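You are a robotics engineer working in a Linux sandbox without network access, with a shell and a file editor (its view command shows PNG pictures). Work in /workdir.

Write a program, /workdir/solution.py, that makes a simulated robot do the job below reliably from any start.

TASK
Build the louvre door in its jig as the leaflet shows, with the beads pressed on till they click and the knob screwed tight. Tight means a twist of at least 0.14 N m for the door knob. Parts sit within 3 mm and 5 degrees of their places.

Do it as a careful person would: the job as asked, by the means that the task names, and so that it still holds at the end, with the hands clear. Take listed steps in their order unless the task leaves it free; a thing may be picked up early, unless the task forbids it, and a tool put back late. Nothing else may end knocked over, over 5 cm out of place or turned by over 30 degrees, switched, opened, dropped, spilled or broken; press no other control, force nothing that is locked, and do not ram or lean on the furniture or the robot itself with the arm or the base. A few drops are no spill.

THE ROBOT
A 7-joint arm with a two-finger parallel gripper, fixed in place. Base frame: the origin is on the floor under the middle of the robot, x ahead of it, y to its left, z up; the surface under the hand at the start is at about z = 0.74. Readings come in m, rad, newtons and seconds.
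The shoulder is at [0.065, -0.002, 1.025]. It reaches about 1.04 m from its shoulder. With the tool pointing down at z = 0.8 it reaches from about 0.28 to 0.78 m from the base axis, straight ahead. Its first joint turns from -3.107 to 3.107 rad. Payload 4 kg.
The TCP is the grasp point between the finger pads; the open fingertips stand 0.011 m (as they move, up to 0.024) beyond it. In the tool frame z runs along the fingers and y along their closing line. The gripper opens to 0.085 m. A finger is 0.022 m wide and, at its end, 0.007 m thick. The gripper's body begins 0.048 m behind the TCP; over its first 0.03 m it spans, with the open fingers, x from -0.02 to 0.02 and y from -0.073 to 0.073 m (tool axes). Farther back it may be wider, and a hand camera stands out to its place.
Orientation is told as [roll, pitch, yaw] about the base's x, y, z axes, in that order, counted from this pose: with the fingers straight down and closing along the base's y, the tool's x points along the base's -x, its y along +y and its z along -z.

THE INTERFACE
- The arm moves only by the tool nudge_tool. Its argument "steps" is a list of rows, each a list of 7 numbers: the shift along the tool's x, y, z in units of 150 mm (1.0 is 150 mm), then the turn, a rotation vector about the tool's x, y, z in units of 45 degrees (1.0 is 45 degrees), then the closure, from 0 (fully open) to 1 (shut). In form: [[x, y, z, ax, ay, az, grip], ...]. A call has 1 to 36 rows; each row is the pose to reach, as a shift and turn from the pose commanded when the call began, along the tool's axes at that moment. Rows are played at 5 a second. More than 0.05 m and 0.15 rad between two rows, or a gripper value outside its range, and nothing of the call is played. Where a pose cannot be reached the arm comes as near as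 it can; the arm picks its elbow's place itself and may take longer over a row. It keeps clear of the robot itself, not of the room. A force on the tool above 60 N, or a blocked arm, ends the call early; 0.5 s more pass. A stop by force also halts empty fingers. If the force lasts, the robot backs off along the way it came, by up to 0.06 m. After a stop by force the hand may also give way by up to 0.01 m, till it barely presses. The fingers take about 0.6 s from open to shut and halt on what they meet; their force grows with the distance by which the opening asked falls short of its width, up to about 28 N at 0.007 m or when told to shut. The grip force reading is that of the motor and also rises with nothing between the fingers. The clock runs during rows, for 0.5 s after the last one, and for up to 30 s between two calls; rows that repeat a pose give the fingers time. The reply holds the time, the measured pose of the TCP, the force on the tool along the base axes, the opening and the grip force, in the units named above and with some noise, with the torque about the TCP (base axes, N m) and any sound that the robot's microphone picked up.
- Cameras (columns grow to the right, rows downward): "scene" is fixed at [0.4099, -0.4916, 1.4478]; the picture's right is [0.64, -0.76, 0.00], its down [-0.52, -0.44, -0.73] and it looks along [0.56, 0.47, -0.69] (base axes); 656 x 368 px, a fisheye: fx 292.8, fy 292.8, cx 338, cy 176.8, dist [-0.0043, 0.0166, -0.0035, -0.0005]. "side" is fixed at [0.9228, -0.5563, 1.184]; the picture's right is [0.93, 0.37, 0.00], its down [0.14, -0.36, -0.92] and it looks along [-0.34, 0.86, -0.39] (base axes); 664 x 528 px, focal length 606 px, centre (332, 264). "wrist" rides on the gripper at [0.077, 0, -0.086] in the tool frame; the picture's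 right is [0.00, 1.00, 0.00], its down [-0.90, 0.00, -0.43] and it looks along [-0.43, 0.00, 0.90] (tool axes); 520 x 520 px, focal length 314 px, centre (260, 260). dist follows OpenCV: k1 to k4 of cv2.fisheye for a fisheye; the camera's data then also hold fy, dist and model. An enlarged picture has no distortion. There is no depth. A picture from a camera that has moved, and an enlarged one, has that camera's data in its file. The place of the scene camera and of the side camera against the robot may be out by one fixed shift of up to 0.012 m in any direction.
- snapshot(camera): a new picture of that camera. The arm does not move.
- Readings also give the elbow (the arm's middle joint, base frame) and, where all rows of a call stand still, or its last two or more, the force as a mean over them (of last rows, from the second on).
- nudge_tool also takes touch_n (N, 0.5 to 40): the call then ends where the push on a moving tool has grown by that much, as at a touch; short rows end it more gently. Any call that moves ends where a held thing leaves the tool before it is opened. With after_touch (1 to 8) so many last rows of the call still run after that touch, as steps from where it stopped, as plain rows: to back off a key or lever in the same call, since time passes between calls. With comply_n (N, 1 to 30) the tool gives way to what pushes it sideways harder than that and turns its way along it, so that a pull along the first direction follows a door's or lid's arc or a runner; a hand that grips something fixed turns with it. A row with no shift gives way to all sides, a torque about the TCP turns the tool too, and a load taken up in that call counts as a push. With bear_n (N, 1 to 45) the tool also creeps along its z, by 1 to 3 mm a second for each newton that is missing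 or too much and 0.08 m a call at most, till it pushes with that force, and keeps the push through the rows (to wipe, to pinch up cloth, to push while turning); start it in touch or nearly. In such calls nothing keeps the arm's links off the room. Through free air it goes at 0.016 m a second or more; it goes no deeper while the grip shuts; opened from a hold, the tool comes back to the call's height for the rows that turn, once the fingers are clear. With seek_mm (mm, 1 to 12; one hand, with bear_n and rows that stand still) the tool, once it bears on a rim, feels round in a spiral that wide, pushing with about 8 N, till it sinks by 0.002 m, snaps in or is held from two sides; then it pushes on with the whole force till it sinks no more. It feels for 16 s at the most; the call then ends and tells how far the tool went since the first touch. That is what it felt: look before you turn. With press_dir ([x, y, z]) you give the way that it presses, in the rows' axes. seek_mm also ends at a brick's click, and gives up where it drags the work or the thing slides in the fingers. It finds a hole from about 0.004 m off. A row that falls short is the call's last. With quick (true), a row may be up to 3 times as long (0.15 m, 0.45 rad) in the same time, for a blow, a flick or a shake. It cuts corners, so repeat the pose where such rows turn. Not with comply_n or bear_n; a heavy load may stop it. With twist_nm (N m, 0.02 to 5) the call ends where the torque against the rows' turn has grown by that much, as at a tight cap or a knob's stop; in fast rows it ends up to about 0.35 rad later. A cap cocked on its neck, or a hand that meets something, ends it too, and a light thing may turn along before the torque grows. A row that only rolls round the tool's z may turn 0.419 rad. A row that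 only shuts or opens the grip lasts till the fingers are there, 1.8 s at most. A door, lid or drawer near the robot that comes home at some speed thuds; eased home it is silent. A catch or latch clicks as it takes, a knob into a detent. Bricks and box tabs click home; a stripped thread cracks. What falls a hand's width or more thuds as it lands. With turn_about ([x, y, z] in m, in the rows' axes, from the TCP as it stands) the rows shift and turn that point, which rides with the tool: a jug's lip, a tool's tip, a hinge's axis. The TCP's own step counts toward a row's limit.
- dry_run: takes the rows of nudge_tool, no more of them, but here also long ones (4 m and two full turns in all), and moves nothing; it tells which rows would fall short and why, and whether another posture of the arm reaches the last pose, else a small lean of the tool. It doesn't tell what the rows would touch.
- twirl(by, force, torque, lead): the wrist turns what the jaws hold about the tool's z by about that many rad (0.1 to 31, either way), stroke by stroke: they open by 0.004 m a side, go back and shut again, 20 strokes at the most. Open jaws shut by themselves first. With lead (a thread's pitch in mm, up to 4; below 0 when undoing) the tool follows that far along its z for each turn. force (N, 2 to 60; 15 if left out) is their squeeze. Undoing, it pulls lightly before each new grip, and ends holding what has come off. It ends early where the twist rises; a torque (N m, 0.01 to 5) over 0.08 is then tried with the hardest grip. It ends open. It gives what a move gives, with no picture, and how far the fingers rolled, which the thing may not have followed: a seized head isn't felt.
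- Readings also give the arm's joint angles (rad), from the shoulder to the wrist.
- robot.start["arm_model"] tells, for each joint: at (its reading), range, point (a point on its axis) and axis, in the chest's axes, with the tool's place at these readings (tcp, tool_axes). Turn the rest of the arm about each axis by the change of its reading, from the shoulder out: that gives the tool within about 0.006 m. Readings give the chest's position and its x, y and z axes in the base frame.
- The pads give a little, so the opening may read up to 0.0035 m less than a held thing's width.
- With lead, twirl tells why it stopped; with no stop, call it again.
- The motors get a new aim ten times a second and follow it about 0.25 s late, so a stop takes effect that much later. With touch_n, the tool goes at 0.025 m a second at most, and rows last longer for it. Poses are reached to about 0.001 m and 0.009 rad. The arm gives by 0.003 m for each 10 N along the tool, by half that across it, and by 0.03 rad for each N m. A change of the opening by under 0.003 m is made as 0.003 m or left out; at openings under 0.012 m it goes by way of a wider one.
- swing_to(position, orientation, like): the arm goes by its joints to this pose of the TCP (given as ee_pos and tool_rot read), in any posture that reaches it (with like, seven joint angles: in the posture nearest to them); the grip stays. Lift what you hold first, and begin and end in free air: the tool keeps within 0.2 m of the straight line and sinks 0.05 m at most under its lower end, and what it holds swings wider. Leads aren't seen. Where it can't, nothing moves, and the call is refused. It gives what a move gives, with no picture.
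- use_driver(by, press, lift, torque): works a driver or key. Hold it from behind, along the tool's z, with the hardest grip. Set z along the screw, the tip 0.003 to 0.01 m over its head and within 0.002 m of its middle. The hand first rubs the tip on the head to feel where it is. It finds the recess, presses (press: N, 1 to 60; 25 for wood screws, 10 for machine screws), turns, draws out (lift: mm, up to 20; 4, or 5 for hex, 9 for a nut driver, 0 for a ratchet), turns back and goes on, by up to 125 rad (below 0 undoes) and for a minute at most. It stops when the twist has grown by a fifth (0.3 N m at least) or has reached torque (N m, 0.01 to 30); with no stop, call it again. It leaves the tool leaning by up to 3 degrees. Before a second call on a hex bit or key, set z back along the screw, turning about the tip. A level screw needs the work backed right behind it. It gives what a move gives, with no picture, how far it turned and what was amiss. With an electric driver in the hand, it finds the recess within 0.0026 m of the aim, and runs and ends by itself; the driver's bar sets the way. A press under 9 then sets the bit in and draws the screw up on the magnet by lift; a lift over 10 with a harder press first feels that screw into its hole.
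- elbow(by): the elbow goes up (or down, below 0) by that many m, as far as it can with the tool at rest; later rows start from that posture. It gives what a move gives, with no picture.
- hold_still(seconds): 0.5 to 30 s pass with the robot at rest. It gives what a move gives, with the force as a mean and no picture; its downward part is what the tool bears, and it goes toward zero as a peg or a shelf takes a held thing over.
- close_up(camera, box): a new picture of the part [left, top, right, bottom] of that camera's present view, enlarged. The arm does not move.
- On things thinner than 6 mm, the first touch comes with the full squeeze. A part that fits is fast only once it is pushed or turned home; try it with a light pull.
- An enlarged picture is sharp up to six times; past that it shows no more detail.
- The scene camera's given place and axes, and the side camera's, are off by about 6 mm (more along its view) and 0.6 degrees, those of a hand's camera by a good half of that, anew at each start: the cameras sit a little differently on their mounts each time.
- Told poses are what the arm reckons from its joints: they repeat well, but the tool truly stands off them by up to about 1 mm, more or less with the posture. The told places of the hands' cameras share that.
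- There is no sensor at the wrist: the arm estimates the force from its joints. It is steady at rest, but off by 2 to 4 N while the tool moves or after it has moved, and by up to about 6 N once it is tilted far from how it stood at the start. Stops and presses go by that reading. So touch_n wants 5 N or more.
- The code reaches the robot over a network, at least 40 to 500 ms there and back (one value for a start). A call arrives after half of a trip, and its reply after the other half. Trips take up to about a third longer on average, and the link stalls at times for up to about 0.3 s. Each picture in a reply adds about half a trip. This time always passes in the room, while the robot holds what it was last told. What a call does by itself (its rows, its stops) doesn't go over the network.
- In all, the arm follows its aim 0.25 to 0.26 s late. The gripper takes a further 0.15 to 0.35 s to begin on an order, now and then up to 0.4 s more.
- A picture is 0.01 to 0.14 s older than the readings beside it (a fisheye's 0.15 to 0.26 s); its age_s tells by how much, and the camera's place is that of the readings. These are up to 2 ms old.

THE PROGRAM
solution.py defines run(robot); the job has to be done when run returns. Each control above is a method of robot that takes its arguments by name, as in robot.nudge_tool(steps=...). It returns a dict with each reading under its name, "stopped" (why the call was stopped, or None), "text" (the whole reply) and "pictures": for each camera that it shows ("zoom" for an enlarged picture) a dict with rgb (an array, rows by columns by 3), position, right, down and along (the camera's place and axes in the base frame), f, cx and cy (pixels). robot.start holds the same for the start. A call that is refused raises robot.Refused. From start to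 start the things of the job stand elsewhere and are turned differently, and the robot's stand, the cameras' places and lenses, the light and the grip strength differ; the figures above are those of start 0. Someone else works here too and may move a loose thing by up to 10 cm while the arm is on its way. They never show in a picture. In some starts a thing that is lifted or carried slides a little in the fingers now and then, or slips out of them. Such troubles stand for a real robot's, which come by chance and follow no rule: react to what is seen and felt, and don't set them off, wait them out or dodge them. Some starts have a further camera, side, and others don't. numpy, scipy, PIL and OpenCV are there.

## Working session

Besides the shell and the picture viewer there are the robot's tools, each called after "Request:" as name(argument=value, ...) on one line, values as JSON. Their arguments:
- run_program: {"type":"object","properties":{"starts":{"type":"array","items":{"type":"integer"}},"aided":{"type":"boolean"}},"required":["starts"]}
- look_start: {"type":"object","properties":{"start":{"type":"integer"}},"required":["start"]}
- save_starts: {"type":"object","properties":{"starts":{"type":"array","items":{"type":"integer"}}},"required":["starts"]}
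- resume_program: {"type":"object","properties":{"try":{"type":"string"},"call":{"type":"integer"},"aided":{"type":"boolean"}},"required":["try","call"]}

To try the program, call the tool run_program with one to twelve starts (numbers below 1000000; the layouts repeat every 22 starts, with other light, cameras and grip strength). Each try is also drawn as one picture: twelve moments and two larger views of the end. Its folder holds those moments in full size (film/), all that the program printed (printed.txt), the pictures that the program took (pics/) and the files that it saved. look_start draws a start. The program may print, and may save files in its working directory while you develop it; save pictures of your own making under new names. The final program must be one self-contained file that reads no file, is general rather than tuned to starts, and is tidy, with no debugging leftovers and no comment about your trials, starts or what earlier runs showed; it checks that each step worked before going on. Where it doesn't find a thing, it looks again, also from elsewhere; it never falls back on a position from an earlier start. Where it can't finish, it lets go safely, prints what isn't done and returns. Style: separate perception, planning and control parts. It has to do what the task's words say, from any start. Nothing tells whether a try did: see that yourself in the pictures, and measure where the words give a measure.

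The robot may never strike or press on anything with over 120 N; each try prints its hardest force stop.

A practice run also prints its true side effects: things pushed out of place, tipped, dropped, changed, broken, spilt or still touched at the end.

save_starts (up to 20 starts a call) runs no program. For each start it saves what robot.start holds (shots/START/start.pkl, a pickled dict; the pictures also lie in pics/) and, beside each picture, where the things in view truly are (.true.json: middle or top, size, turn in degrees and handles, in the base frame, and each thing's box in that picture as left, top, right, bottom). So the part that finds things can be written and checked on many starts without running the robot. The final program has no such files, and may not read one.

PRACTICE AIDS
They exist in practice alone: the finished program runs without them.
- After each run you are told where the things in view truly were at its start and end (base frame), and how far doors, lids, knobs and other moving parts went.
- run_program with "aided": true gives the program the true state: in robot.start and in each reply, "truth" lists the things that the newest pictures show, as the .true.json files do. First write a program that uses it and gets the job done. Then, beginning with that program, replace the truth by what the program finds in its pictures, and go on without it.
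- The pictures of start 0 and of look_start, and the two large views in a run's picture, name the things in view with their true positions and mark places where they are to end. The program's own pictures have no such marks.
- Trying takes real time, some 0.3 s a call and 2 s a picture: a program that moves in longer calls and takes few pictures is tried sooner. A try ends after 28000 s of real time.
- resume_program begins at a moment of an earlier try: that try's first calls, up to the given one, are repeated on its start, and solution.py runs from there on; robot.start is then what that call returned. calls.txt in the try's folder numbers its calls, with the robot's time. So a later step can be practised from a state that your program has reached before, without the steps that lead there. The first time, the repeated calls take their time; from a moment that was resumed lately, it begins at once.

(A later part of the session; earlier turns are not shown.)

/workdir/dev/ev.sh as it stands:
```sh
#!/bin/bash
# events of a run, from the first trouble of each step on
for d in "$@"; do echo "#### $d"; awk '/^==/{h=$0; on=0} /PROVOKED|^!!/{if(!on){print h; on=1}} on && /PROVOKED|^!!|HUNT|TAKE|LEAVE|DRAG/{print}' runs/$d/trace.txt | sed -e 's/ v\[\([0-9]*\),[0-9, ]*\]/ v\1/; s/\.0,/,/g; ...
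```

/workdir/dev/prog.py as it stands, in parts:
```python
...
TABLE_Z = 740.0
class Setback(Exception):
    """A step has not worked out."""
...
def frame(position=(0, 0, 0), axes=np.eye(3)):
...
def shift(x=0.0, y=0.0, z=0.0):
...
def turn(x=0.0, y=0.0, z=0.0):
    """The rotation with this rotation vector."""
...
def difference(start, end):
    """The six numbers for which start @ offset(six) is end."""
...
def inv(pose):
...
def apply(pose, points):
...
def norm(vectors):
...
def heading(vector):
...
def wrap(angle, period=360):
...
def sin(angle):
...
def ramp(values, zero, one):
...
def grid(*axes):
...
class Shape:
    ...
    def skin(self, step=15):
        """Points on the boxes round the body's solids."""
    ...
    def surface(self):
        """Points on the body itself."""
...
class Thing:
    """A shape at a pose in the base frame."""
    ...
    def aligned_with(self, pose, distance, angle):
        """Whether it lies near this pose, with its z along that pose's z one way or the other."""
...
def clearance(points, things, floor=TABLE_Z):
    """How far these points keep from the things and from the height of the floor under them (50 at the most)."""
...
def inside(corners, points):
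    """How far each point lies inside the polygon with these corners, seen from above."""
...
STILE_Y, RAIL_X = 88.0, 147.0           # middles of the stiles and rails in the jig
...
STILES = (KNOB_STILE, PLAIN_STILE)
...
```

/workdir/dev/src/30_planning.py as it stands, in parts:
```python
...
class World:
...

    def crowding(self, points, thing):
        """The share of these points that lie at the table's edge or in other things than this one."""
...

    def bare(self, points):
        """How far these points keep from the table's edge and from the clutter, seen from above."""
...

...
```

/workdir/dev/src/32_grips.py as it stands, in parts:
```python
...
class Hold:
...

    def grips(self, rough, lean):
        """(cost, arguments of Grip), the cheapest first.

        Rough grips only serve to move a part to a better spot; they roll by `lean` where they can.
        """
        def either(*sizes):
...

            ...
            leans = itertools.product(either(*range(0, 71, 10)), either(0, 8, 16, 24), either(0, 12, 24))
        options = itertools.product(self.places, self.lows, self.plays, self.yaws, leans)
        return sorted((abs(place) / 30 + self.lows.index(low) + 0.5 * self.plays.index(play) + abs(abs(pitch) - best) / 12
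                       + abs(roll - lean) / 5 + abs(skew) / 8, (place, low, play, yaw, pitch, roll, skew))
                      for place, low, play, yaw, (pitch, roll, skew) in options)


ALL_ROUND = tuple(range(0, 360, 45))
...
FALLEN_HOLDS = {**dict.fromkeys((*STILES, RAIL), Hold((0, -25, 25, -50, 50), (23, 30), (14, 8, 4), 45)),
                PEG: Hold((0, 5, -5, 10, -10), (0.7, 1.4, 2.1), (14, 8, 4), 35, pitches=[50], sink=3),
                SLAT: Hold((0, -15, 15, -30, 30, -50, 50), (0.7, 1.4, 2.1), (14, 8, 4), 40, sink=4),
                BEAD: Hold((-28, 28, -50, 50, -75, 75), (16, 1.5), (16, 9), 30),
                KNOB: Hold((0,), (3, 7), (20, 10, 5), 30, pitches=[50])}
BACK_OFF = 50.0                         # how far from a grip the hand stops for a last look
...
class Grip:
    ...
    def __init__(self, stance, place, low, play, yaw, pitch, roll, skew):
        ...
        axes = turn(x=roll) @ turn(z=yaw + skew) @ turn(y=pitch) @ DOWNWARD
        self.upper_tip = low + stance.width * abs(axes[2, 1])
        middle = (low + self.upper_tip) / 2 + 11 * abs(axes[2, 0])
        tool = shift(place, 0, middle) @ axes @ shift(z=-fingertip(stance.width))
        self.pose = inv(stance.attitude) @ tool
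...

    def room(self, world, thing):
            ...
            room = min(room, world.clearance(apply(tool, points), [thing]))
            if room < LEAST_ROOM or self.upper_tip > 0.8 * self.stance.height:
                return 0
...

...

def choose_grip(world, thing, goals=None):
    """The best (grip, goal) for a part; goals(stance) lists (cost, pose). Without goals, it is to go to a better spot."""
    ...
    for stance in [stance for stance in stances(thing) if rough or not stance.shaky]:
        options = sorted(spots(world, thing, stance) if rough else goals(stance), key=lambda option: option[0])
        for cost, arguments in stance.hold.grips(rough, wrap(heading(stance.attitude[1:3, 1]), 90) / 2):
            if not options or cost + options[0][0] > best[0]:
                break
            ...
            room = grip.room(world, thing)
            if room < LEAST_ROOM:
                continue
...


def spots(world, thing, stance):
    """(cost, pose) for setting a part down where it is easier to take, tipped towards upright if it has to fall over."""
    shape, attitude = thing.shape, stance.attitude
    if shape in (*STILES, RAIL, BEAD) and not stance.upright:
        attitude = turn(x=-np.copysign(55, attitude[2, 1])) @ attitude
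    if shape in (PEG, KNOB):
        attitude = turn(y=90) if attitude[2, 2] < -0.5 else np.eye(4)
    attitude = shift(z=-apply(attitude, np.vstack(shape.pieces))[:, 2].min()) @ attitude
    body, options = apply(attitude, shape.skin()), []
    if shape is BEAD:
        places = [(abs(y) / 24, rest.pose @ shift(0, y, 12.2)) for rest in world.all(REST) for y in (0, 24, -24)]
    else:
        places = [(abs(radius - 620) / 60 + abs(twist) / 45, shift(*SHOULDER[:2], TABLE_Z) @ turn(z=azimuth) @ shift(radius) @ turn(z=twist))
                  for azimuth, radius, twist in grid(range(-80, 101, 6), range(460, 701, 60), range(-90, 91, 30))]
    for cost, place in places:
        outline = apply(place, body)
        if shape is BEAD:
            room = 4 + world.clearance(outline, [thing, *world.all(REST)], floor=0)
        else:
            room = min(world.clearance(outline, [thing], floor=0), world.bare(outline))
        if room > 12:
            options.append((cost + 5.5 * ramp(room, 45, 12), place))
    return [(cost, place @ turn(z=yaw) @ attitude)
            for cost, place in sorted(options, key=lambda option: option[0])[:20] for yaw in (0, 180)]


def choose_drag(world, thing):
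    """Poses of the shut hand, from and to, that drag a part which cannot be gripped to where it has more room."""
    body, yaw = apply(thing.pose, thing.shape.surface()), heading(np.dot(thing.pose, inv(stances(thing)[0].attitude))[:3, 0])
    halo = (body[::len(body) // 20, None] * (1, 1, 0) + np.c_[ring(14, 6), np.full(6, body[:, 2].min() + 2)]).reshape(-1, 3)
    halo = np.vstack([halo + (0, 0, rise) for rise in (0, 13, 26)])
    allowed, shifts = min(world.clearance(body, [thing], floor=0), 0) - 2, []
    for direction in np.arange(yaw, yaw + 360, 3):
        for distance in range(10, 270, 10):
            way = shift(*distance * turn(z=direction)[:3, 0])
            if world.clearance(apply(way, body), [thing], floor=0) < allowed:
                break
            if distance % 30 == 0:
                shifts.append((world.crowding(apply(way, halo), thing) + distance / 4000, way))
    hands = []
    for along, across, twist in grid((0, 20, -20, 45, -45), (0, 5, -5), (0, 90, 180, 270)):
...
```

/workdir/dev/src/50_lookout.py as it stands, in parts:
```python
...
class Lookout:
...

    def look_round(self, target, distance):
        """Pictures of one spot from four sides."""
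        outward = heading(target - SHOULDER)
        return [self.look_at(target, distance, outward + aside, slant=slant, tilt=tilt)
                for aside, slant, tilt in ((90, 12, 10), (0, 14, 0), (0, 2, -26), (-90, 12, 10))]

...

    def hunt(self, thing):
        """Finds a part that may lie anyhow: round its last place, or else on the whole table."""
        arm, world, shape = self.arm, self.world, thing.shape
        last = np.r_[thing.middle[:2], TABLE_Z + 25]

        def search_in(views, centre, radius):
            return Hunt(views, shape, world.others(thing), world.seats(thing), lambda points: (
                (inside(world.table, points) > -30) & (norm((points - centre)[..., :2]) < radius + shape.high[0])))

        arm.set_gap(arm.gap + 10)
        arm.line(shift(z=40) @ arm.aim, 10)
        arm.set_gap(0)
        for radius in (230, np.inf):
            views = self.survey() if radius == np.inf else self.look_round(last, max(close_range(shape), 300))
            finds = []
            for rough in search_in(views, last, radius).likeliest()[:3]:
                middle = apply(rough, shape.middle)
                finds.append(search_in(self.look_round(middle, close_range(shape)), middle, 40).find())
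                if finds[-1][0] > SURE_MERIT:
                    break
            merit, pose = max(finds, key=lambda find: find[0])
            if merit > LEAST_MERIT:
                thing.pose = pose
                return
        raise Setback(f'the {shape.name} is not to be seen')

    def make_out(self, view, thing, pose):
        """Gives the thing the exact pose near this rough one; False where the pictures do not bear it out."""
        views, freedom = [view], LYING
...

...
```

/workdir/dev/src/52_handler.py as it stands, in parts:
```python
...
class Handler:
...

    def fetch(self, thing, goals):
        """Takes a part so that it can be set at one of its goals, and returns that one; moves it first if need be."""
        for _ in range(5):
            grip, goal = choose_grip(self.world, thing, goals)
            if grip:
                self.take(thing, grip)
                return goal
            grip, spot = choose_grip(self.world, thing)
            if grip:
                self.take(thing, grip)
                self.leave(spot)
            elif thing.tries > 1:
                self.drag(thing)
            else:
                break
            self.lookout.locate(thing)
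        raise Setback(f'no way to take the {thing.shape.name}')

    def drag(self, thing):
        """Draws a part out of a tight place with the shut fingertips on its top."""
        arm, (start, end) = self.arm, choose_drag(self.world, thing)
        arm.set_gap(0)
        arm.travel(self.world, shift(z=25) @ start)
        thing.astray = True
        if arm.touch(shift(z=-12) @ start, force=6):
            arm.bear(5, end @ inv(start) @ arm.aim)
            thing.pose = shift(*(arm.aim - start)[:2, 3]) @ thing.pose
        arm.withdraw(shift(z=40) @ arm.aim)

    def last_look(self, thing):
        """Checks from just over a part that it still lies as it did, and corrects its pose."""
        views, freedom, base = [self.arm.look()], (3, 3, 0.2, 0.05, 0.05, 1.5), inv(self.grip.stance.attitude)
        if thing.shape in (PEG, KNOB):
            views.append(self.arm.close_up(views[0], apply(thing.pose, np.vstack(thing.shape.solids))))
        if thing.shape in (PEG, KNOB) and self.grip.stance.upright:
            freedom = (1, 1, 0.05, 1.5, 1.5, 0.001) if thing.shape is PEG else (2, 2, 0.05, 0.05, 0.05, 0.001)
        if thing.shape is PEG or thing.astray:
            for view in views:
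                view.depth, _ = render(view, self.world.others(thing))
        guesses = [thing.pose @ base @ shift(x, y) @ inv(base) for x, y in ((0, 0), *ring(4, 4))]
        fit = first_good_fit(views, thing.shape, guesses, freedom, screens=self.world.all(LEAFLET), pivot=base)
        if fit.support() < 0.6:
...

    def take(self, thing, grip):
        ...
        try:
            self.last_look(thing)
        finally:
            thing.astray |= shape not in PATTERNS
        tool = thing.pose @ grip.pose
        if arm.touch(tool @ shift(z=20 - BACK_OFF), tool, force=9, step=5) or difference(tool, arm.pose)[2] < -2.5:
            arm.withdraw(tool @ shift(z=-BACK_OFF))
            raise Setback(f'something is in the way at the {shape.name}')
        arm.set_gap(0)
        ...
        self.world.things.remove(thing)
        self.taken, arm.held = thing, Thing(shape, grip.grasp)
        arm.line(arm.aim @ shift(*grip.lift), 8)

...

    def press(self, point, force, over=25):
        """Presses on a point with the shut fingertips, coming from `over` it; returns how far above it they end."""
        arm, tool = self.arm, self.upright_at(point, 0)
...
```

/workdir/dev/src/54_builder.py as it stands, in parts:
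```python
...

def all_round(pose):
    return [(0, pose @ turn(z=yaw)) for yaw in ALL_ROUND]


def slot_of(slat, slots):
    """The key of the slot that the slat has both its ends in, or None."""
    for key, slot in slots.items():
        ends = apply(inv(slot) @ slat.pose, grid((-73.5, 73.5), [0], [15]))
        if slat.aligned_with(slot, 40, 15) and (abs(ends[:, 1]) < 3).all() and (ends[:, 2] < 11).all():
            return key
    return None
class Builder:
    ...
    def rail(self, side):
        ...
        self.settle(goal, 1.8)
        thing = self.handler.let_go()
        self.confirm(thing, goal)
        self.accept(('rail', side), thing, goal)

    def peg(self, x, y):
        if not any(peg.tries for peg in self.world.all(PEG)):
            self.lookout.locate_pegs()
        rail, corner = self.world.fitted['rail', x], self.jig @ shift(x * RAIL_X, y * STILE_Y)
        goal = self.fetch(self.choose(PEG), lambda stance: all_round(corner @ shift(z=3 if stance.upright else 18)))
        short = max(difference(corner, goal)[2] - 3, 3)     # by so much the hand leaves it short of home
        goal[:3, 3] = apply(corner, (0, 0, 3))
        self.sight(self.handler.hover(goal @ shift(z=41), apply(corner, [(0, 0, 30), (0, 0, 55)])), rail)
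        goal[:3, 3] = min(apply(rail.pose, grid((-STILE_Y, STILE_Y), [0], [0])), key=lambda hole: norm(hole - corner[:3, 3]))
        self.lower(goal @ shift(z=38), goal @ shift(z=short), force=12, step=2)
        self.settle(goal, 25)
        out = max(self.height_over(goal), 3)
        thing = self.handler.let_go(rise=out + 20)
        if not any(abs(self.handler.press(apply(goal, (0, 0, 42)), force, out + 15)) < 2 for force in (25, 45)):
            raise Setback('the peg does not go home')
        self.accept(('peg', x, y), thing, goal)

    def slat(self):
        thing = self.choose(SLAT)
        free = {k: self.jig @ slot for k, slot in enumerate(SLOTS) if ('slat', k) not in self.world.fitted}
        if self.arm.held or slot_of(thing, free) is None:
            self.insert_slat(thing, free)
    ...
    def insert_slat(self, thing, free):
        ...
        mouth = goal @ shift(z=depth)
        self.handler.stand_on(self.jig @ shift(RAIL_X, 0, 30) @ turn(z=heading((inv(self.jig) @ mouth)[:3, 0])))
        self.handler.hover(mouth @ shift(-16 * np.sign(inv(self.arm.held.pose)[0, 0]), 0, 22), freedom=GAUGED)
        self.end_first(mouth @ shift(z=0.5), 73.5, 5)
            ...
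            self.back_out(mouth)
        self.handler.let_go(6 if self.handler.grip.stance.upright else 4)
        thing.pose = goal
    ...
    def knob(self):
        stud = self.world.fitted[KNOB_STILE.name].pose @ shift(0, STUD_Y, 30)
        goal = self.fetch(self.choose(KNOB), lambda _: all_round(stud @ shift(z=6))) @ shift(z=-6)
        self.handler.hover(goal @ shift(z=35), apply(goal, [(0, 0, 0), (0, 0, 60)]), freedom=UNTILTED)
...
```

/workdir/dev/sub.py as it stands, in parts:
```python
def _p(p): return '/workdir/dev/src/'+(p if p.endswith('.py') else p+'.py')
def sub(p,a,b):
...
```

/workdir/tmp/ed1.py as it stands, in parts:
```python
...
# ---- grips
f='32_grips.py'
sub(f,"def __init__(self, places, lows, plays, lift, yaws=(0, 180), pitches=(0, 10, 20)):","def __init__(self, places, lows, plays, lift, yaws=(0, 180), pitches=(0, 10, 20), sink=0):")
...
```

```bash
cd /workdir; cat > tmp/ed2.py <<'E'
import sys; sys.path.insert(0,'/workdir/dev')
from sub import *
f='32_grips.py'
sub(f,"35, pitches=[50], sink=3)","35, pitches=[40], sink=3)")
sub(f,"30, pitches=[50])}","30, pitches=[40])}")
between(f,"def spots(world, thing, stance):",None,'''def spots(world, thing, stance):
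    """(cost, pose) for setting a part down where it is easier to take, and as near to upright as the hand can turn it."""
    shape, attitudes = thing.shape, [stance.attitude]
    if shape in (*STILES, RAIL, BEAD) and not stance.upright:
        attitudes = [turn(x=-np.copysign(55, stance.attitude[2, 1])) @ stance.attitude]     # so tipped, it falls that way
    if shape in (PEG, KNOB) and not stance.upright:
        attitudes.insert(0, turn(y=90 if stance.attitude[2, 2] < -0.5 else 0))
    if shape is BEAD:
        places = [(abs(y) / 24, rest.pose @ shift(0, y, 12.2)) for rest in world.all(REST) for y in (0, 24, -24)]
    else:
        places = [(abs(radius - 620) / 60 + abs(twist) / 45, shift(*SHOULDER[:2], TABLE_Z) @ turn(z=azimuth) @ shift(radius) @ turn(z=twist))
                  for azimuth, radius, twist in grid(range(-80, 101, 6), range(460, 701, 60), range(-90, 91, 30))]
    options = []
    for rank, attitude in enumerate(attitudes):
        attitude = shift(z=-apply(attitude, np.vstack(shape.pieces))[:, 2].min()) @ attitude
        body, clear = apply(attitude, shape.skin()), []
        for cost, place in places:
            outline = apply(place, body)
            if shape is BEAD:
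                room = 4 + world.clearance(outline, [thing, *world.all(REST)], floor=0)
            else:
                room = min(world.clearance(outline, [thing], floor=0), world.bare(outline))
            if room > 12:
                clear.append((cost + 5.5 * ramp(room, 45, 12) + 8 * rank, place))
        options += [(cost, place @ turn(z=yaw) @ attitude) for cost, place in cheapest(clear)[:20] for yaw in (0, 180)]
    return options


def choose_drag(world, thing):
    """Poses of the shut hand, from and to, that drag a part which cannot be gripped to where it has more room."""
    body, yaw = apply(thing.pose, thing.shape.surface()), heading(np.dot(thing.pose, inv(stances(thing)[0].attitude))[:3, 0])
    halo = (body[::len(body) // 20, None] * (1, 1, 0) + np.c_[ring(14, 6), np.full(6, body[:, 2].min() + 2)]).reshape(-1, 3)
    halo = np.vstack([halo + (0, 0, rise) for rise in (0, 13, 26)])
    allowed, shifts = min(world.clearance(body, [thing], floor=0), 0) - 2, []
    for direction in np.arange(yaw, yaw + 360, 1.5):
        for distance in range(10, 200, 10):
            way = shift(*distance * turn(z=direction)[:3, 0])
            if world.clearance(apply(way, body), [thing], floor=0) < allowed - distance / 60:     # walls guide it a little
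                break
            if distance % 30 == 0 and inside(world.table, apply(way, thing.middle)) > 45:
                shifts.append((world.crowding(apply(way, halo), thing) + distance / 4000, way))
    hands = []
    for along, across, twist in grid((0, 20, -20, 45, -45, 62, -62), (0, 2, -2, 5, -5), (0, 90, 180, 270)):
        place = shift(*thing.middle) @ turn(z=yaw) @ shift(along, across)
        local = apply(inv(place), body)
        under = local[(abs(local[:, :2]) < 7).all(1), 2]
        hands += [place @ shift(z=under.max()) @ turn(z=twist) @ DOWNWARD @ shift(z=-fingertip(0))] if len(under) else []
    loose = [other for other in world.loose(*STILES, RAIL, BEAD, KNOB) if other is not thing]

    def clear(pose):
        points = apply(pose, hand_points(0))
        return reachable(pose) and world.clearance(points, [thing], floor=0) > 1.5 and clearance(points, loose, floor=0) > 6

    hands = list(filter(clear, hands))
    for (_, way), hand in itertools.product(cheapest(shifts), hands):
        if all(map(clear, straight(way @ hand, hand, 8))) and clear(way @ hand):
            return hand, way @ hand
    raise Setback(f'no way to take the {thing.shape.name}')
''')
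sub(f,"options = sorted(spots(world, thing, stance) if rough else goals(stance), key=lambda option: option[0])","options = cheapest(spots(world, thing, stance) if rough else goals(stance))")
sub(f,"def choose_grip(world, thing, goals=None):",'''def cheapest(options):
    """These (cost, pose) pairs in order."""
    return sorted(options, key=lambda option: option[0])


def choose_grip(world, thing, goals=None):''')
f='52_handler.py'
between(f,"    def fetch(self, thing, goals):","    def last_look(",'''    def fetch(self, thing, goals):
        """Takes a part so that it can be set at one of its goals, and returns that one; moves it first if need be."""
        for _ in range(5):
            grip, goal = choose_grip(self.world, thing, goals)
            if grip:
                self.take(thing, grip)
                return goal
            grip, spot = choose_grip(self.world, thing)
            if grip:
                self.take(thing, grip)
                self.leave(spot)
                thing.astray = thing.shape not in PATTERNS or spot[2, 2] < 0.7
            elif thing.tries > 1:
                self.drag(thing)
            else:
                break
            self.lookout.locate(thing)
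        raise Setback(f'no way to take the {thing.shape.name}')

    def drag(self, thing):
        """Draws a part out of a tight place with the shut fingertips on its top, until they catch or slide off."""
        arm, (start, end) = self.arm, choose_drag(self.world, thing)
        arm.set_gap(0)
        arm.travel(self.world, shift(z=25) @ start)
        thing.astray = True
        if arm.touch(shift(z=-12) @ start, force=6):
            top = arm.aim
            for pose in straight(top, end @ inv(start) @ top, 25):
                arm.bear(9, shift(z=arm.aim[2, 3] - top[2, 3]) @ pose)
                if norm(arm.force[:2]) > 16 or arm.pose[2, 3] < top[2, 3] - 4:
                    break
            thing.pose = shift(*(arm.aim - start)[:2, 3]) @ thing.pose
        arm.withdraw(shift(z=40) @ arm.aim)

''')
sub(f,"""        if thing.shape is PEG or thing.astray:
            for view in views:
                view.depth, _ = render(view, self.world.others(thing))
""","""        if thing.shape is PEG or thing.astray:
            for view in views:
                view.depth, _ = render(view, self.world.others(thing))
        thing.astray |= thing.shape not in PATTERNS      # should the grip fail, only a hunt can find it again
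""")
sub(f,"""        try:
            self.last_look(thing)
        finally:
            thing.astray |= shape not in PATTERNS
        tool = thing.pose @ grip.pose
        if arm.touch(tool @ shift(z=20 - BACK_OFF), tool, force=9, step=5) or difference(tool, arm.pose)[2] < -2.5:
""","""        self.last_look(thing)
        tool = thing.pose @ grip.pose
        arm.touch(tool @ shift(z=20 - BACK_OFF), tool, shift(z=-grip.stance.hold.sink) @ tool, force=9, step=5)
        if difference(tool, arm.pose)[2] < -2.5:
""")
sub(f,"""        self.taken, arm.held = thing, Thing(shape, grip.grasp)
""","""        self.taken, arm.held = thing, Thing(shape, inv(tool) @ shift(z=tool[2, 3] - arm.pose[2, 3]) @ tool @ grip.grasp)
""")
sub(f,"""    def press(self, point, force, over=25):
        \"\"\"Presses on a point with the shut fingertips, coming from `over` it; returns how far above it they end.\"\"\"""","""    def press(self, point, force, over=25):
        \"\"\"Presses on a point with the shut fingertips, coming from `over` it; returns how far above it they end.\"\"\"""")
f='50_lookout.py'
between(f,"    def hunt(self, thing):","    def make_out(",'''    def hunt(self, thing):
        """Finds a part that may lie anyhow: round its last place, or else on the whole table."""
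        arm, world, shape = self.arm, self.world, thing.shape
        last = np.r_[thing.middle[:2], TABLE_Z + 25]

        def search_in(views, centre, radius):
            return Hunt(views, shape, world.others(thing), world.seats(thing), lambda points: (
                (inside(world.table, points) > 0) & (norm((points - centre)[..., :2]) < radius + shape.high[0])))

        arm.set_gap(arm.gap + 10)
        arm.line(shift(z=40) @ arm.aim, 10)
        arm.set_gap(0)
        finds, visited = [], []
        for radius in (230, np.inf):
            views = self.survey() if radius == np.inf else self.look_round(last, max(close_range(shape), 300), thing.tries)
            for rough in search_in(views, last, radius).likeliest()[:4]:
                middle = apply(rough, shape.middle)
                if all(norm(middle - place) > 25 for place in visited) and all(merit < SURE_MERIT for merit, _ in finds):
                    visited.append(middle)
                    finds.append(search_in(self.look_round(middle, close_range(shape), thing.tries), middle, 40).find())
            merit, pose = max(finds, key=lambda find: find[0])
            if merit > LEAST_MERIT:
                thing.pose = pose
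                return
        thing.pose = shift(*last[:2])
        raise Setback(f'the {shape.name} is not to be seen on the table')

''')
sub(f,'''    def look_round(self, target, distance):
        """Pictures of one spot from four sides."""
        outward = heading(target - SHOULDER)
''','''    def look_round(self, target, distance, count):
        """Pictures of one spot from four sides, which change with the count."""
        outward = heading(target - SHOULDER) + 20 * (count % 3 - 1)
''')
f='54_builder.py'
between(f,"    def peg(self, x, y):","    def slat(self):",'''    def peg(self, x, y):
        if not any(peg.tries for peg in self.world.all(PEG)):
            self.lookout.locate_pegs()
        thing, rail = self.choose(PEG), self.world.fitted['rail', x]
        corner = self.jig @ shift(x * RAIL_X, y * STILE_Y, 3)
        if self.arm.held or not (thing.aligned_with(corner, 30, 10) and norm((thing.middle - corner[:3, 3])[:2]) < 3):
            self.insert_peg(thing, rail, corner)
        goal = peg_hole(rail, corner)
        if not any(abs(self.handler.press(apply(goal, (0, 0, 42)), force, 35)) < 2 for force in (25, 45)):
            raise Setback('the peg does not go home')
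        self.accept(('peg', x, y), thing, goal)

    def insert_peg(self, thing, rail, corner):
        goal = self.fetch(thing, all_round(corner))
        self.sight(self.handler.hover(goal @ shift(z=41), apply(goal, [(0, 0, 27), (0, 0, 52)])), rail)
        goal = peg_hole(rail, goal)
        self.lower(goal @ shift(z=38), goal @ shift(z=3), force=12, step=2)
        self.settle(goal, 22)
        self.handler.let_go(rise=max(self.height_over(goal), 3) + 20)

''')
sub(f,'''def all_round(pose):
    return [(0, pose @ turn(z=yaw)) for yaw in ALL_ROUND]
''','''def all_round(pose):
    """The goals for a round part, which has to stand before it is taken there."""
    return lambda stance: [(0, pose @ turn(z=yaw)) for yaw in ALL_ROUND if stance.upright]


def peg_hole(rail, peg):
    """The pose of a peg, moved into the nearer hole of the rail."""
    holes = apply(rail.pose, grid((-STILE_Y, STILE_Y), [0], [0]))
    return frame(holes[norm(holes - peg[:3, 3]).argmin()], peg[:3, :3])
''')
sub(f,"goal = self.fetch(self.choose(KNOB), lambda _: all_round(stud @ shift(z=6))) @ shift(z=-6)","goal = self.fetch(self.choose(KNOB), all_round(stud @ shift(z=6))) @ shift(z=-6)")
sub(f,"""        self.handler.stand_on(self.jig @ shift(RAIL_X, 0, 30) @ turn(z=heading((inv(self.jig) @ mouth)[:3, 0])))
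""","""        local, upright = inv(self.jig) @ mouth, self.handler.grip.stance.upright
        self.handler.stand_on(self.jig @ shift(RAIL_X if upright else local[0, 3] - 2.5, 0, 30) @ turn(z=heading(local[:3, 0])))
""")
sub(f,"self.handler.let_go(6 if self.handler.grip.stance.upright else 4)","self.handler.let_go(6 if upright else 4)")
sub(f,"""        thing = self.handler.let_go()
        self.confirm(thing, goal)
        for x, force""","""        thing = self.handler.let_go()
        if 'snap' not in self.arm.heard:
            self.confirm(thing, goal)
        for x, force""")
E
python3 tmp/ed2.py; grep -n "peg" dev/src/54_builder.py | head -30; dev/tr.sh 029_start102 '== 5 peg 2' 22 200; cat tmp/g3.py
```

```text
17:def peg_hole(rail, peg):
18:    """The pose of a peg, moved into the nearer hole of the rail."""
20:    return frame(holes[norm(holes - peg[:3, 3]).argmin()], peg[:3, :3])
46:                *[(f'peg {k + 1}', self.peg, *corner) for k, corner in enumerate(itertools.product((-1, 1), (-1, 1)))],
171:    def peg(self, x, y):
172:        if not any(peg.tries for peg in self.world.all(PEG)):
173:            self.lookout.locate_pegs()
177:            self.insert_peg(thing, rail, corner)
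178:        goal = peg_hole(rail, corner)
180:            raise Setback('the peg does not go home')
181:        self.accept(('peg', x, y), thing, goal)
183:    def insert_peg(self, thing, rail, corner):
186:        goal = peg_hole(rail, goal)
== 5 peg 2
 TAKE peg at=[-392 137.6 15.6] up=[0 0 1] yaw=5 (0.0, 30.0, 14.0, 45.0, 0.0, 0.0, 0.0) w=8.0
 #137 n=4 F=[-0.4 0.6 0.2] gap=22.1 | err=[0.3 -0.2 -0.1 -0.1 -0.2 0.2]
 #138 n=13 F=[0.5 1 0.4] gap=22.1 | err=[-0.1 1 1 -0.1 -0.4 0.3]
 #139 n=3 F=[-0.1 0.9 -0.1] gap=22.1 | err=[0.7 -0.2 -0.4 0 0.1 -0.2]
 fit42 peg v[41, 42] d=[0.14 0.4 0 -0.49 0.4 0] sup=0.96/0.00 n=75
 #142 n=12 T9 F=[0.8 1.8 0.8] gap=22.1 | err=[0.2 0.3 -0.6 -0.1 0.2 -0.2]
 #143 n=4 F=[0.8 1.5 0.7] gap=7.7 | err=[0.6 0 0.4 -0.1 0.2 -0.2]
 #144 n=6 F=[-0.1 -0.1 0.7] gap=7.7 | err=[0.2 -0.2 -0.6 -0.1 0.2 -0.2] part=[-393.1 138.2 30.2]
 #145 n=12 F=[-1 1.9 0.6] gap=7.7 | err=[-0.5 0.4 0.4 0.3 0.3 -0.1] part=[-146.9 87.8 43.6]
 fit43 peg v[43, 44] d=[-0.14 -0.08 1.98 0.11 2.76 0.01] sup=0.96/0.00 n=82
 fit44 rail v[43, 44] d=[-0.87 0.24 0 0 0 0.07] sup=0.94/0.97 n=216
 #148 n=24 T12 F=[-0.7 1.4 3.2] gap=7.7 | err=[0.4 -0.1 0.1 0.4 0.1 -0.2] part=[-147.6 88.2 2.9]
 #149 n=4 F=[-0.8 0.9 3.5] gap=19.7 | err=[0.8 0.2 0.2 0 -0.2 -0.2]
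 #150 n=4 F=[-0.1 1.6 -1] gap=19.7 | err=[-0.1 -0.1 0.7 0 -0.2 -0.2]
 #151 n=4 F=[-0.1 1.6 -1.2] gap=0.0 | err=[-0.1 0.1 0.5 0 -0.1 -0.1]
 #152 n=5 F=[-0.3 1.1 0.2] gap=0.0 | err=[0.7 -0.3 1.3 0.1 0.2 0.2]
 #153 n=3 F=[-0.1 1.2 0.3] gap=0.0 | err=[-0.4 0.8 -1 0.1 0.2 -0.3]
 #154 n=3 F=[0.5 1.4 0.7] gap=0.0 | err=[-0.4 -0.9 0.2 -0.1 -0.5 0.2]
 #155 n=11 {'touch_n': 7.0} F=[-0.9 0.9 1.2] gap=0.0 row 9: TOUCH' | err=[0.1 -0.8 -12.3 -0.1 -0.2 0.2]
 #156 n=13 {'bear_n': 25, 'press_dir': [0.0009244968918540378, -0.0002037450032523115, 0.9999995518966351]} F=[-4.9 0.3 22.6] gap=0.0 | err=[2.1 -1.3 0.6 0 0.3 0.1]
 #157 n=4 F=[-0.7 0.8 1] gap=0.0 | err=[-2.3 1.1 14.8 -0.1 -0.2 0.2]
import sys; sys.path.insert(0,'tmp')
from g1 import *
def one3(r):
    w,t,goals,J,free=setup(r); d,k,name,m,P,known=r
    t0=time.time(); g,goal=choose_grip(w,t,goals); how='direct'
    if not g: g,goal=choose_grip(w,t); how='rough' if g else 'NONE'
    t1=time.time()
    try: a,b=choose_drag(w,t); s=f"{difference(J,a).round()} -> {difference(J,b)[:3].round()}"
    except Setback as e: s=str(e)
    return f"{d[9:]}.{k} {name} at={apply(inv(J),t.middle).round()} {how} {(g.args,g.stance.width) if g else ''} t={t1-t0:.0f} drag {s} t={time.time()-t1:.0f}"
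keys=sys.argv[1:]
with Pool(2) as p:
    for s in p.imap(one3,[r for r in R if f"{r[0][9:]}.{r[1]}" in keys]): print(s,flush=True)
```

```bash
cd /workdir; sed -i 's/self.settle(goal, 22)/self.settle(goal, 25)/' dev/src/54_builder.py; python3 dev/build.py log trace t1; cat > tmp/g4.py <<'E'
import sys,re; sys.path.insert(0,'/workdir/dev')
from viz import *
import prog
from multiprocessing import Pool
_gi=Grip.__init__
def gi(s,a,*args): _gi(s,a,*args); s.args=tuple(map(float,args))
Grip.__init__=gi
def setup(key,move=None):
    run,k=key.split('.'); run=run if '_' in run else '029_start'+run
    L,X=pickle.load(open(f'/workdir/runs/{run}/log.pkl','rb')); del L
    h=X['hunts'][int(k)]; w=World(); w.table=X['table']; J=X['J']
    w.clutter=pickle.load(open(f'/workdir/runs/{run}/ckpt.pkl','rb'))[0]['clutter']
    for n,p in h['known']:
        t=w.add(SHAPES[n],p); l=apply(inv(J),t.middle)
        if abs(l[0])<170 and abs(l[1])<110 and n not in('jig','fences'): w.fitted[len(w.fitted)]=t
    t=w.add(SHAPES[h['name']],h['pose']); t.astray=True
    return w,t,J
def goals_for(w,t,J):
    if t.shape is SLAT:
        n=sum(o.shape is SLAT for o in w.fitted.values()); free={k:J@s for k,s in enumerate(SLOTS) if k>=n}
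        def goals(stance):
            slot, ways = (min(free), ((19.5, 0), (8, 0))) if stance.upright else (max(free), ((12, 0), (8, 0), (7, 8)))
            return [goal for rank, (depth, flatter) in enumerate(ways) for goal in both_ways(free[slot] @ turn(x=flatter) @ shift(z=-depth), 3 * rank)]
        return goals
    if t.shape is PEG: return all_round(J@shift(147,88,3))
    if t.shape is KNOB: return all_round(J@shift(0,-101,36))
def plan(w,t,J):
    t0=time.time(); g,goal=choose_grip(w,t,goals_for(w,t,J)); how='direct'
    if not g: g,goal=choose_grip(w,t); how='rough'
    s=f"at={apply(inv(J),t.middle).round()} up={t.pose[2,:3].round(2)} "
    if g: return s+f"{how} {g.args} w={g.stance.width:.0f} -> {apply(inv(J)@goal,t.shape.middle).round()} up={goal[2,:3].round(2)} t={time.time()-t0:.0f}",None
    t1=time.time()
    try: a,b=choose_drag(w,t); return s+f"t={t1-t0:.0f} drag {difference(J,a).round()} -> {difference(J,b)[:3].round()} t={time.time()-t1:.0f}",b@inv(a)
    except Setback as e: return s+f"t={t1-t0:.0f} {e}",None
def one(key):
    w,t,J=setup(key); out=[]
    for _ in range(3):
        s,way=plan(w,t,J); out.append(f'{key} {t.shape.name} {s}')
        if way is None: break
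        t.pose=shift(*0.7*way[:3,3])@t.pose
    return '\n'.join(out)
if __name__=='__main__':
    with Pool(2) as p:
        for s in p.imap(one,sys.argv[1:]): print(s,flush=True)
E
dev/ev.sh 029_start101 029_start103 | grep -E "HUNT[0-9]+ slat.*at=\[ ?(19|20|21|22)[0-9]" | head -8; timeout 550 python3 tmp/g4.py 105.2 105.8 106.1 106.5 100.1 100.3 109.1 109.2 110.2 110.4
```

```text
built 2183 lines
 HUNT2 slat v79 m=1.25 sc=0.33 at=[206.5 -20.4 -2.1] up=[0. -0.81 -0.59] yaw=-90
 HUNT3 slat v83 m=1.27 sc=0.35 at=[206.5 -20.4 -2.4] up=[-0. -0.81 -0.59] yaw=-90
 HUNT4 slat v91 m=1.17 sc=0.32 at=[209.7 3.2 -9.5] up=[-0. 1. -0.07] yaw=-90
 HUNT5 slat v95 m=1.24 sc=0.33 at=[209.8 3.1 -9.4] up=[-0. 1. -0.03] yaw=-90
 HUNT6 slat v99 m=1.24 sc=0.34 at=[209.4 3.4 -9.5] up=[-0. 1. -0.08] yaw=-90
 HUNT7 slat v107 m=1.24 sc=0.30 at=[210.2 23.4 -9.3] up=[0. 1. 0.06] yaw=90
 HUNT10 slat v123 m=1.20 sc=0.29 at=[210.2 23.4 -9.2] up=[-0. -1. 0.07] yaw=-90
 HUNT11 slat v127 m=1.16 sc=0.28 at=[210.2 23.3 -9.2] up=[0. -1. 0.05] yaw=-90
105.2 slat at=[209. -52. -10.] up=[ 0.   -1.   -0.04] t=104 drag [ 208.  -32.   18.   -1. -180.    0.] -> [211. -62.  18.] t=2
105.2 slat at=[212. -73. -10.] up=[ 0.   -1.   -0.04] t=102 drag [212. -73.  18. 128. 127.  -0.] -> [ 213. -103.   18.] t=6
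105.2 slat at=[213. -94. -10.] up=[ 0.   -1.   -0.04] t=100 drag [ 208.  -49.   18.   -1. -180.    0.] -> [212. -19.  18.] t=6
105.8 slat at=[210.   6.  -9.] up=[-0.01 -1.    0.02] t=104 drag [208. -13.  18. 180.  -1.  -0.] -> [211. -43.  18.] t=2
105.8 slat at=[212. -14.  -9.] up=[-0.01 -1.    0.02] t=102 drag [209. -76.  17. 180.  -1.  -0.] -> [210. -16.  17.] t=7
105.8 slat at=[213.  28.  -9.] up=[-0.01 -1.    0.02] t=101 drag [210. -17.  17. 180.  -1.  -0.] -> [211. -47.  17.] t=9
```

```bash
cd /workdir; cat > tmp/g5.py <<'E'
import sys; sys.path.insert(0,'/workdir/tmp')
from g4 import *
w,t,J=setup(sys.argv[1])
body=apply(t.pose,t.shape.surface()); yaw=heading(np.dot(t.pose, inv(stances(t)[0].attitude))[:3, 0]); print('yaw',yaw-heading(J[:3,0]), 'initial',w.clearance(body,[t],floor=0))
for o in w.things:
    l=apply(inv(J),o.middle)
    if o is not t and 190<l[0]<400: print(o.shape.name,l.round(1))
halo = (body[::len(body) // 20, None] * (1, 1, 0) + np.c_[ring(14, 6), np.full(6, body[:, 2].min() + 2)]).reshape(-1, 3)
halo = np.vstack([halo + (0, 0, rise) for rise in (0, 13, 26)])
for d in range(-180,181,30):
    way=shift(*J[:3,1]*d); s=f'{d} body {w.clearance(apply(way,body),[t],floor=0):.1f} crowd {w.crowding(apply(way,halo),t):.3f} hand'
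    for x in (206,208,209.5,211):
        hand=J@shift(x,apply(inv(J),t.middle)[1]+d,-6)@DOWNWARD@shift(z=-fingertip(0)); P=apply(hand,hand_points(0))
        c=[(clearance(P,[o],floor=0),o.shape.name) for o in w.others(t)]; s+=f' {min(c)[0]:.1f}({min(c)[1]})'
    print(s)
E
python3 tmp/g5.py 105.2
```

```text
yaw 89.66166727574813 initial -1.0840227415635013
slat rack [345.5 -95.1  -0. ]
slat [397.5 -95.   17.9]
slat [371.5 -95.1  18. ]
slat [345.5 -95.1  18. ]
slat [319.5 -95.1  18. ]
slat [293.5 -95.1  18. ]
bead [345.3  74.6   3.9]
bead [344.7  20.2   3.9]
bead rest [345.4  44.9  -6.1]
-180 body 1.4 crowd 0.738 hand 40.9(slat rack) 40.9(slat rack) 40.9(slat rack) 40.9(slat rack)
-150 body -1.3 crowd 0.593 hand 23.0(slat rack) 23.0(slat rack) 23.0(slat rack) 23.0(slat rack)
-120 body -1.1 crowd 0.407 hand 7.6(slat rack) 7.4(slat rack) 6.1(slat rack) 4.6(slat rack)
-90 body -0.9 crowd 0.246 hand 0.0(jig) 2.0(jig) 3.0(slat rack) 1.5(slat rack)
-60 body -1.4 crowd 0.108 hand -0.0(jig) 2.0(jig) 3.5(jig) 2.5(slat rack)
-30 body -1.2 crowd 0.106 hand 0.0(jig) 2.0(jig) 3.5(jig) 2.5(slat rack)
0 body -1.1 crowd 0.106 hand 0.0(jig) 2.0(jig) 3.0(slat rack) 1.5(slat rack)
30 body -1.0 crowd 0.119 hand 0.0(jig) 2.0(jig) 3.5(jig) 3.6(slat rack)
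60 body -1.0 crowd 0.111 hand 0.0(jig) 0.7(bead) -0.8(bead) -2.0(bead)
90 body -1.0 crowd 0.122 hand -0.0(jig) 0.6(bead) -0.9(bead) -1.4(bead)
120 body -1.0 crowd 0.077 hand -0.0(jig) 1.3(bead) -0.2(bead) -1.7(bead)
150 body -1.0 crowd 0.071 hand -0.0(jig) 2.0(jig) 1.8(bead) 0.3(bead)
180 body -1.0 crowd 0.050 hand 0.0(jig) 2.0(jig) 3.5(jig) 5.0(jig)
```

```bash
cd /workdir; cat > tmp/ed3.py <<'E'
import sys; sys.path.insert(0,'/workdir/dev')
from sub import *
f='32_grips.py'
between(f,"def choose_drag(world, thing):",None,'''def choose_drag(world, thing):
    """Poses of the shut hand, from and to, that drag a part which cannot be gripped to where the fingers get at it."""
    body, stance = apply(thing.pose, thing.shape.surface()), stances(thing)[0]
    base = shift(*thing.middle[:2], body[:, 2].min()) @ turn(z=heading(np.dot(stance.pose, inv(stance.attitude))[:3, 0]))
    beside = np.outer((-1, 1), stance.width / 2 + np.array([3, 20])).ravel()
    fingers = [apply(base, grid((place - 11, place + 11), beside, (2, 12, 25, 40))) for place in stance.hold.places]
    allowed, shifts = min(world.clearance(body, [thing], floor=0), 0) - 2, []
    for direction in np.arange(0, 360, 1.5):
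        for distance in range(10, 200, 10):
            way = shift(*distance * np.dot(base, turn(z=direction))[:3, 0])
            if world.clearance(apply(way, body), [thing], floor=0) < allowed - distance / 60:     # walls guide it a little
                break
            if distance % 20 == 0 and inside(world.table, apply(way, thing.middle)) > 45:
                room = max(world.clearance(apply(way, points), [thing], floor=0) for points in fingers)
                shifts.append((distance / 20 - min(room, 30), way))
    hands = []
    for along, across, twist in grid((0, 20, -20, 45, -45, 62, -62), (0, 2, -2, 5, -5), (0, 90, 180, 270)):
        local = apply(inv(base @ shift(along, across)), body)
        under = local[(abs(local[:, :2]) < 7).all(1), 2]
        hands += [base @ shift(along, across, under.max()) @ turn(z=twist) @ DOWNWARD @ shift(z=-fingertip(0))] if len(under) else []
    loose = [other for other in world.loose(*STILES, RAIL, BEAD, KNOB) if other is not thing]

    def clear(pose):
        points = apply(pose, hand_points(0))
        return reachable(pose) and world.clearance(points, [thing], floor=0) > 1.5 and clearance(points, loose, floor=0) > 6

    for (_, way), hand in itertools.product(cheapest(shifts), filter(clear, hands)):
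        if all(map(clear, straight(hand, way @ hand, 8)[::-1])):
            return hand, way @ hand
    raise Setback(f'no way to take the {thing.shape.name}')
''')
sub(f,"SLAT: Hold((0, -15, 15, -30, 30, -50, 50), (0.7, 1.4, 2.1)","SLAT: Hold((0, -20, 20, -40, 40, -58, 58), (0.7, 1.8)")
sub(f,"PEG: Hold((0, 5, -5, 10, -10), (0.7, 1.4, 2.1)","PEG: Hold((0, 5, -5, 12, -12), (0.7, 1.8)")
sub(f,'''    def grips(self, rough, lean):
        """(cost, arguments of Grip), the cheapest first.

        Rough grips only serve to move a part to a better spot; they roll by `lean` where they can.
        """''','''    def grips(self, stance, rough):
        """(cost, arguments of Grip), the cheapest first. Rough grips only serve to move a part to a better spot."""''')
sub(f,'''        options = itertools.product(self.places, self.lows, self.plays, self.yaws, leans)
''','''        options = itertools.product(self.places, self.lows, self.plays, self.yaws, leans)
        lean = wrap(heading(stance.attitude[1:3, 1]), 90) / 2
''')
sub(f,'''                      for place, low, play, yaw, (pitch, roll, skew) in options)
''','''                      for place, low, play, yaw, (pitch, roll, skew) in options
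                      if low + stance.width * sin(abs(roll)) < 0.8 * stance.height)
''')
sub(f,'''        self.upper_tip = low + stance.width * abs(axes[2, 1])
        middle = (low + self.upper_tip) / 2 + 11 * abs(axes[2, 0])
''','''        middle = low + stance.width / 2 * abs(axes[2, 1]) + 11 * abs(axes[2, 0])
''')
sub(f,"if room < LEAST_ROOM or self.upper_tip > 0.8 * self.stance.height:","if room < LEAST_ROOM:")
sub(f,"stance.hold.grips(rough, wrap(heading(stance.attitude[1:3, 1]), 90) / 2):","stance.hold.grips(stance, rough):")
between('30_planning.py',"    def crowding(","    def bare(","")
E
python3 tmp/ed3.py; python3 dev/build.py log trace t1;  timeout 570 python3 tmp/g4.py 105.2 105.8 106.1 101.2 100.1 100.3 109.1 109.2 110.2 110.4 110.11 106.61
```

```text
built 2176 lines
105.2 slat at=[209. -52. -10.] up=[ 0.   -1.   -0.04] t=14 drag [ 211.  -97.   17.   -1. -180.    0.] -> [ 205. -197.   17.] t=1
105.2 slat at=[ 205. -122.  -10.] up=[ 0.   -1.   -0.04] t=14 drag [ 210. -142.   18.   -1. -180.    0.] -> [ 202. -160.   18.] t=9
105.2 slat at=[ 200. -135.  -10.] up=[ 0.   -1.   -0.04] t=13 drag [ 200. -155.   17.  128.  127.   -0.] -> [ 180. -160.   17.] t=8
105.8 slat at=[210.   6.  -9.] up=[-0.01 -1.    0.02] t=14 drag [210. -14.  18. 180.  -1.  -0.] -> [ 208. -173.   18.] t=1
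105.8 slat at=[ 209. -105.   -9.] up=[-0.01 -1.    0.02] rough (58.0, 1.8, 14.0, 180.0, -20.0, 0.0, 0.0) w=30 -> [-492.  -32.   -9.] up=[ 0.  1. -0.] t=11
106.1 slat at=[210. -30.  -9.] up=[ 0.01  1.   -0.06] t=14 drag [210. -30.  19. 180.   0.   0.] -> [ 211. -150.   19.] t=2
106.1 slat at=[ 211. -114.   -9.] up=[ 0.01  1.   -0.06] rough (58.0, 1.8, 14.0, 180.0, 0.0, 0.0, 0.0) w=30 -> [-491.  -30.   -9.] up=[ 0.  1. -0.] t=9
101.2 slat at=[207. -20.  -2.] up=[ 0.   -0.81 -0.59] t=20 drag [ 207.  -20.   29.  127. -127.   -0.] -> [ 207. -140.   29.] t=1
101.2 slat at=[ 207. -104.   -2.] up=[ 0.   -0.81 -0.59] t=20 drag [ 207. -104.   29.  127. -127.   -0.] -> [ 207. -144.   29.] t=1
101.2 slat at=[ 207. -132.   -2.] up=[ 0.   -0.81 -0.59] direct (30.0, 21.0, 4.0, 180.0, 0.0, 0.0, 0.0) w=6 -> [-71.  -0.  27.] up=[ 0.   -0.71  0.71] t=0
100.1 peg at=[-338.  108.   -8.] up=[ 1. -0. -0.] rough (0.0, 0.7, 14.0, 180.0, 40.0, 0.0, 0.0) w=8 -> [-251.   80.    9.] up=[0. 0. 1.] t=51
100.3 peg at=[-204.  133.   -0.] up=[ 0.89  0.   -0.45] rough (-12.0, 0.7, 14.0, 180.0, 40.0, 0.0, 0.0) w=8 -> [-251.   80.    9.] up=[0. 0. 1.] t=82
109.1 peg at=[-407.   94.    9.] up=[ 1.   -0.    0.02] rough (0.0, 1.8, 14.0, 180.0, 40.0, 0.0, 0.0) w=8 -> [-326.  190.    9.] up=[0. 0. 1.] t=31
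109.2 peg at=[-138.  216.   -8.] up=[ 1.   -0.   -0.01] rough (0.0, 0.7, 14.0, 0.0, -40.0, 0.0, 12.0) w=8 -> [-508.  105.    9.] up=[0. 0. 1.] t=46
110.2 peg at=[-343.   73.   -8.] up=[1. 0. 0.] rough (0.0, 0.7, 14.0, 180.0, 40.0, 0.0, 0.0) w=8 -> [-253.   81.    9.] up=[0. 0. 1.] t=94
110.4 peg at=[-134.  -99.   33.] up=[ 1.   -0.   -0.01] rough (5.0, 1.8, 14.0, 180.0, 40.0, 0.0, 0.0) w=8 -> [-253.   81.    9.] up=[0. 0. 1.] t=35
110.11 knob at=[  8. 238.   4.] up=[ 0.25  0.   -0.97] rough (0.0, 7.0, 10.0, 180.0, -40.0, -8.0, 12.0) w=32 -> [-439.   22.    4.] up=[-1.  0.  0.] t=38
106.61 knob at=[-75. 173.  11.] up=[ 0.87 -0.   -0.49] rough (0.0, 3.0, 20.0, 180.0, -30.0, 0.0, 0.0) w=32 -> [-314.   63.    4.] up=[1. 0. 0.] t=18
```

```bash
cd /workdir; python3 - <<'E'
import sys; sys.path.insert(0,'/workdir/dev')
from sub import *
sub('32_grips.py',"if not options or cost + options[0][0] > best[0]:","if not options or cost + options[0][0] + 2.5 * rough > best[0]:")
E
python3 dev/build.py log trace t1; sed -n 60,125p dev/src/32_grips.py; timeout 500 python3 tmp/g4.py 100.1 100.3 109.1 109.2 110.2 110.4 110.11
```

```text
built 2176 lines
def stances(thing):
    """The ways to regard a part for a grip, the most level one first. A bead that rests on its pins is shaky."""
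    shape, pose = thing.shape, thing.pose
    if shape is BEAD and pose[2, 2] > 0.5 and (pose[2, 2] < 0.97 or pose[2, 3] < TABLE_Z + 9.5):
        return [Stance(shape, pose, turn(x=-heading(pose[2, [2, 1]])), shaky=True)]
    poses, turnings = [pose], [turn(x=angle) for angle in (0, 90, 180, 270)]
    if shape in (PEG, KNOB):
        turnings = [turn(), turn(y=90), turn(y=180) if shape is KNOB else turn(y=90) @ turn(z=90)]
    if shape in (PEG, SLAT):
        poses = [twin for twin in (pose, pose @ shift(z=shape.high[2]) @ turn(x=180)) if twin[2, 2] > -0.5]
    if shape is KNOB and pose[2, 2] < -0.9:
        poses = [pose @ turn(z=yaw) for yaw in ALL_ROUND[:4]]
    sides = sorted(itertools.product(poses, turnings), key=lambda side: -np.dot(*side)[2, 2].round(2))
    return [Stance(shape, *side) for side in sides if np.dot(*side)[2, 2] > 0.55]


class Grip:
    """A way to take a part: the tool's pose in the part's frame, and the opening to come in with."""

    def __init__(self, stance, place, low, play, yaw, pitch, roll, skew):
        self.stance, self.play, self.opening = stance, play, stance.width + play
        axes = turn(x=roll) @ turn(z=yaw + skew) @ turn(y=pitch) @ DOWNWARD
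        middle = low + stance.width / 2 * abs(axes[2, 1]) + 11 * abs(axes[2, 0])
        tool = shift(place, 0, middle) @ axes @ shift(z=-fingertip(stance.width))
        self.pose = inv(stance.attitude) @ tool
        self.grasp = inv(tool) @ shift(place) @ turn(z=skew) @ shift(-place) @ stance.attitude      # the part in the shut hand
        self.lift = apply(inv(tool), (0, 0, stance.hold.lift)) - inv(tool)[:3, 3]                   # in the tool frame

    def room(self, world, thing):
        """How clear of everything the hand keeps on its way into this grip; 0 where it cannot get there."""
        tool, hand, room = self.stance.pose @ self.pose, hand_points(self.opening), 50.0
        for points in (hand_points(self.stance.width), *(hand - (0, 0, back) for back in (0, 12, 25, BACK_OFF))):
            room = min(room, world.clearance(apply(tool, points), [thing]))
            if room < LEAST_ROOM:
                return 0
        within_reach = reachable(tool) and reachable(tool @ shift(*self.lift), 2) and reachable(tool @ shift(z=-BACK_OFF))
        return within_reach * min(room, thing.shape.distance(apply(self.pose, hand)).min())

    def serves(self, world, thing, goal, rough):
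        """Whether the hand can bring the part to this pose."""
        there = goal @ inv(self.grasp)
        before = [shift(z=25) @ there, there @ shift(z=-BACK_OFF)] if rough else [goal @ shift(z=LEAD) @ inv(self.grasp)]
        hand = hand_points(self.opening if rough else self.stance.width)
        return all(map(reachable, [there, *before])) and world.clearance(apply(there, hand), [thing]) >= 0


def cheapest(options):
    """These (cost, pose) pairs in order."""
    return sorted(options, key=lambda option: option[0])


def choose_grip(world, thing, goals=None):
    """The best (grip, goal) for a part; goals(stance) lists (cost, pose). Without goals, it is to go to a better spot."""
    rough, best = goals is None, (np.inf, None, None)
    for stance in [stance for stance in stances(thing) if rough or not stance.shaky]:
        options = cheapest(spots(world, thing, stance) if rough else goals(stance))
        for cost, arguments in stance.hold.grips(stance, rough):
            if not options or cost + options[0][0] + 2.5 * rough > best[0]:
                break
            grip = Grip(stance, *arguments)
            room = grip.room(world, thing)
            if room < LEAST_ROOM:
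                continue
            cost += 3 * ramp(room, 5, 1) + (polar(stance.pose @ grip.pose)[5] / 110) ** 2
            for extra, goal in options:
                total = cost + extra + (polar(goal @ inv(grip.grasp))[5] / 110) ** 2
100.1 peg at=[-338.  108.   -8.] up=[ 1. -0. -0.] rough (0.0, 0.7, 14.0, 180.0, 40.0, 0.0, 0.0) w=8 -> [-251.   80.    9.] up=[0. 0. 1.] t=32
100.3 peg at=[-204.  133.   -0.] up=[ 0.89  0.   -0.45] rough (5.0, 0.7, 14.0, 180.0, 40.0, 0.0, 0.0) w=8 -> [-251.   80.    9.] up=[0. 0. 1.] t=58
109.1 peg at=[-407.   94.    9.] up=[ 1.   -0.    0.02] rough (0.0, 1.8, 14.0, 180.0, 40.0, 0.0, 0.0) w=8 -> [-326.  190.    9.] up=[0. 0. 1.] t=12
109.2 peg at=[-138.  216.   -8.] up=[ 1.   -0.   -0.01] rough (0.0, 0.7, 14.0, 0.0, -40.0, 0.0, 12.0) w=8 -> [-508.  105.    9.] up=[0. 0. 1.] t=35
110.2 peg at=[-343.   73.   -8.] up=[1. 0. 0.] rough (0.0, 0.7, 14.0, 180.0, 40.0, 0.0, 0.0) w=8 -> [-253.   81.    9.] up=[0. 0. 1.] t=84
110.4 peg at=[-134.  -99.   33.] up=[ 1.   -0.   -0.01] rough (5.0, 1.8, 14.0, 180.0, 40.0, 0.0, 0.0) w=8 -> [-253.   81.    9.] up=[0. 0. 1.] t=23
110.11 knob at=[  8. 238.   4.] up=[ 0.25  0.   -0.97] rough (0.0, 7.0, 10.0, 180.0, -40.0, -8.0, 12.0) w=32 -> [-439.   22.    4.] up=[-1.  0.  0.] t=35
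```

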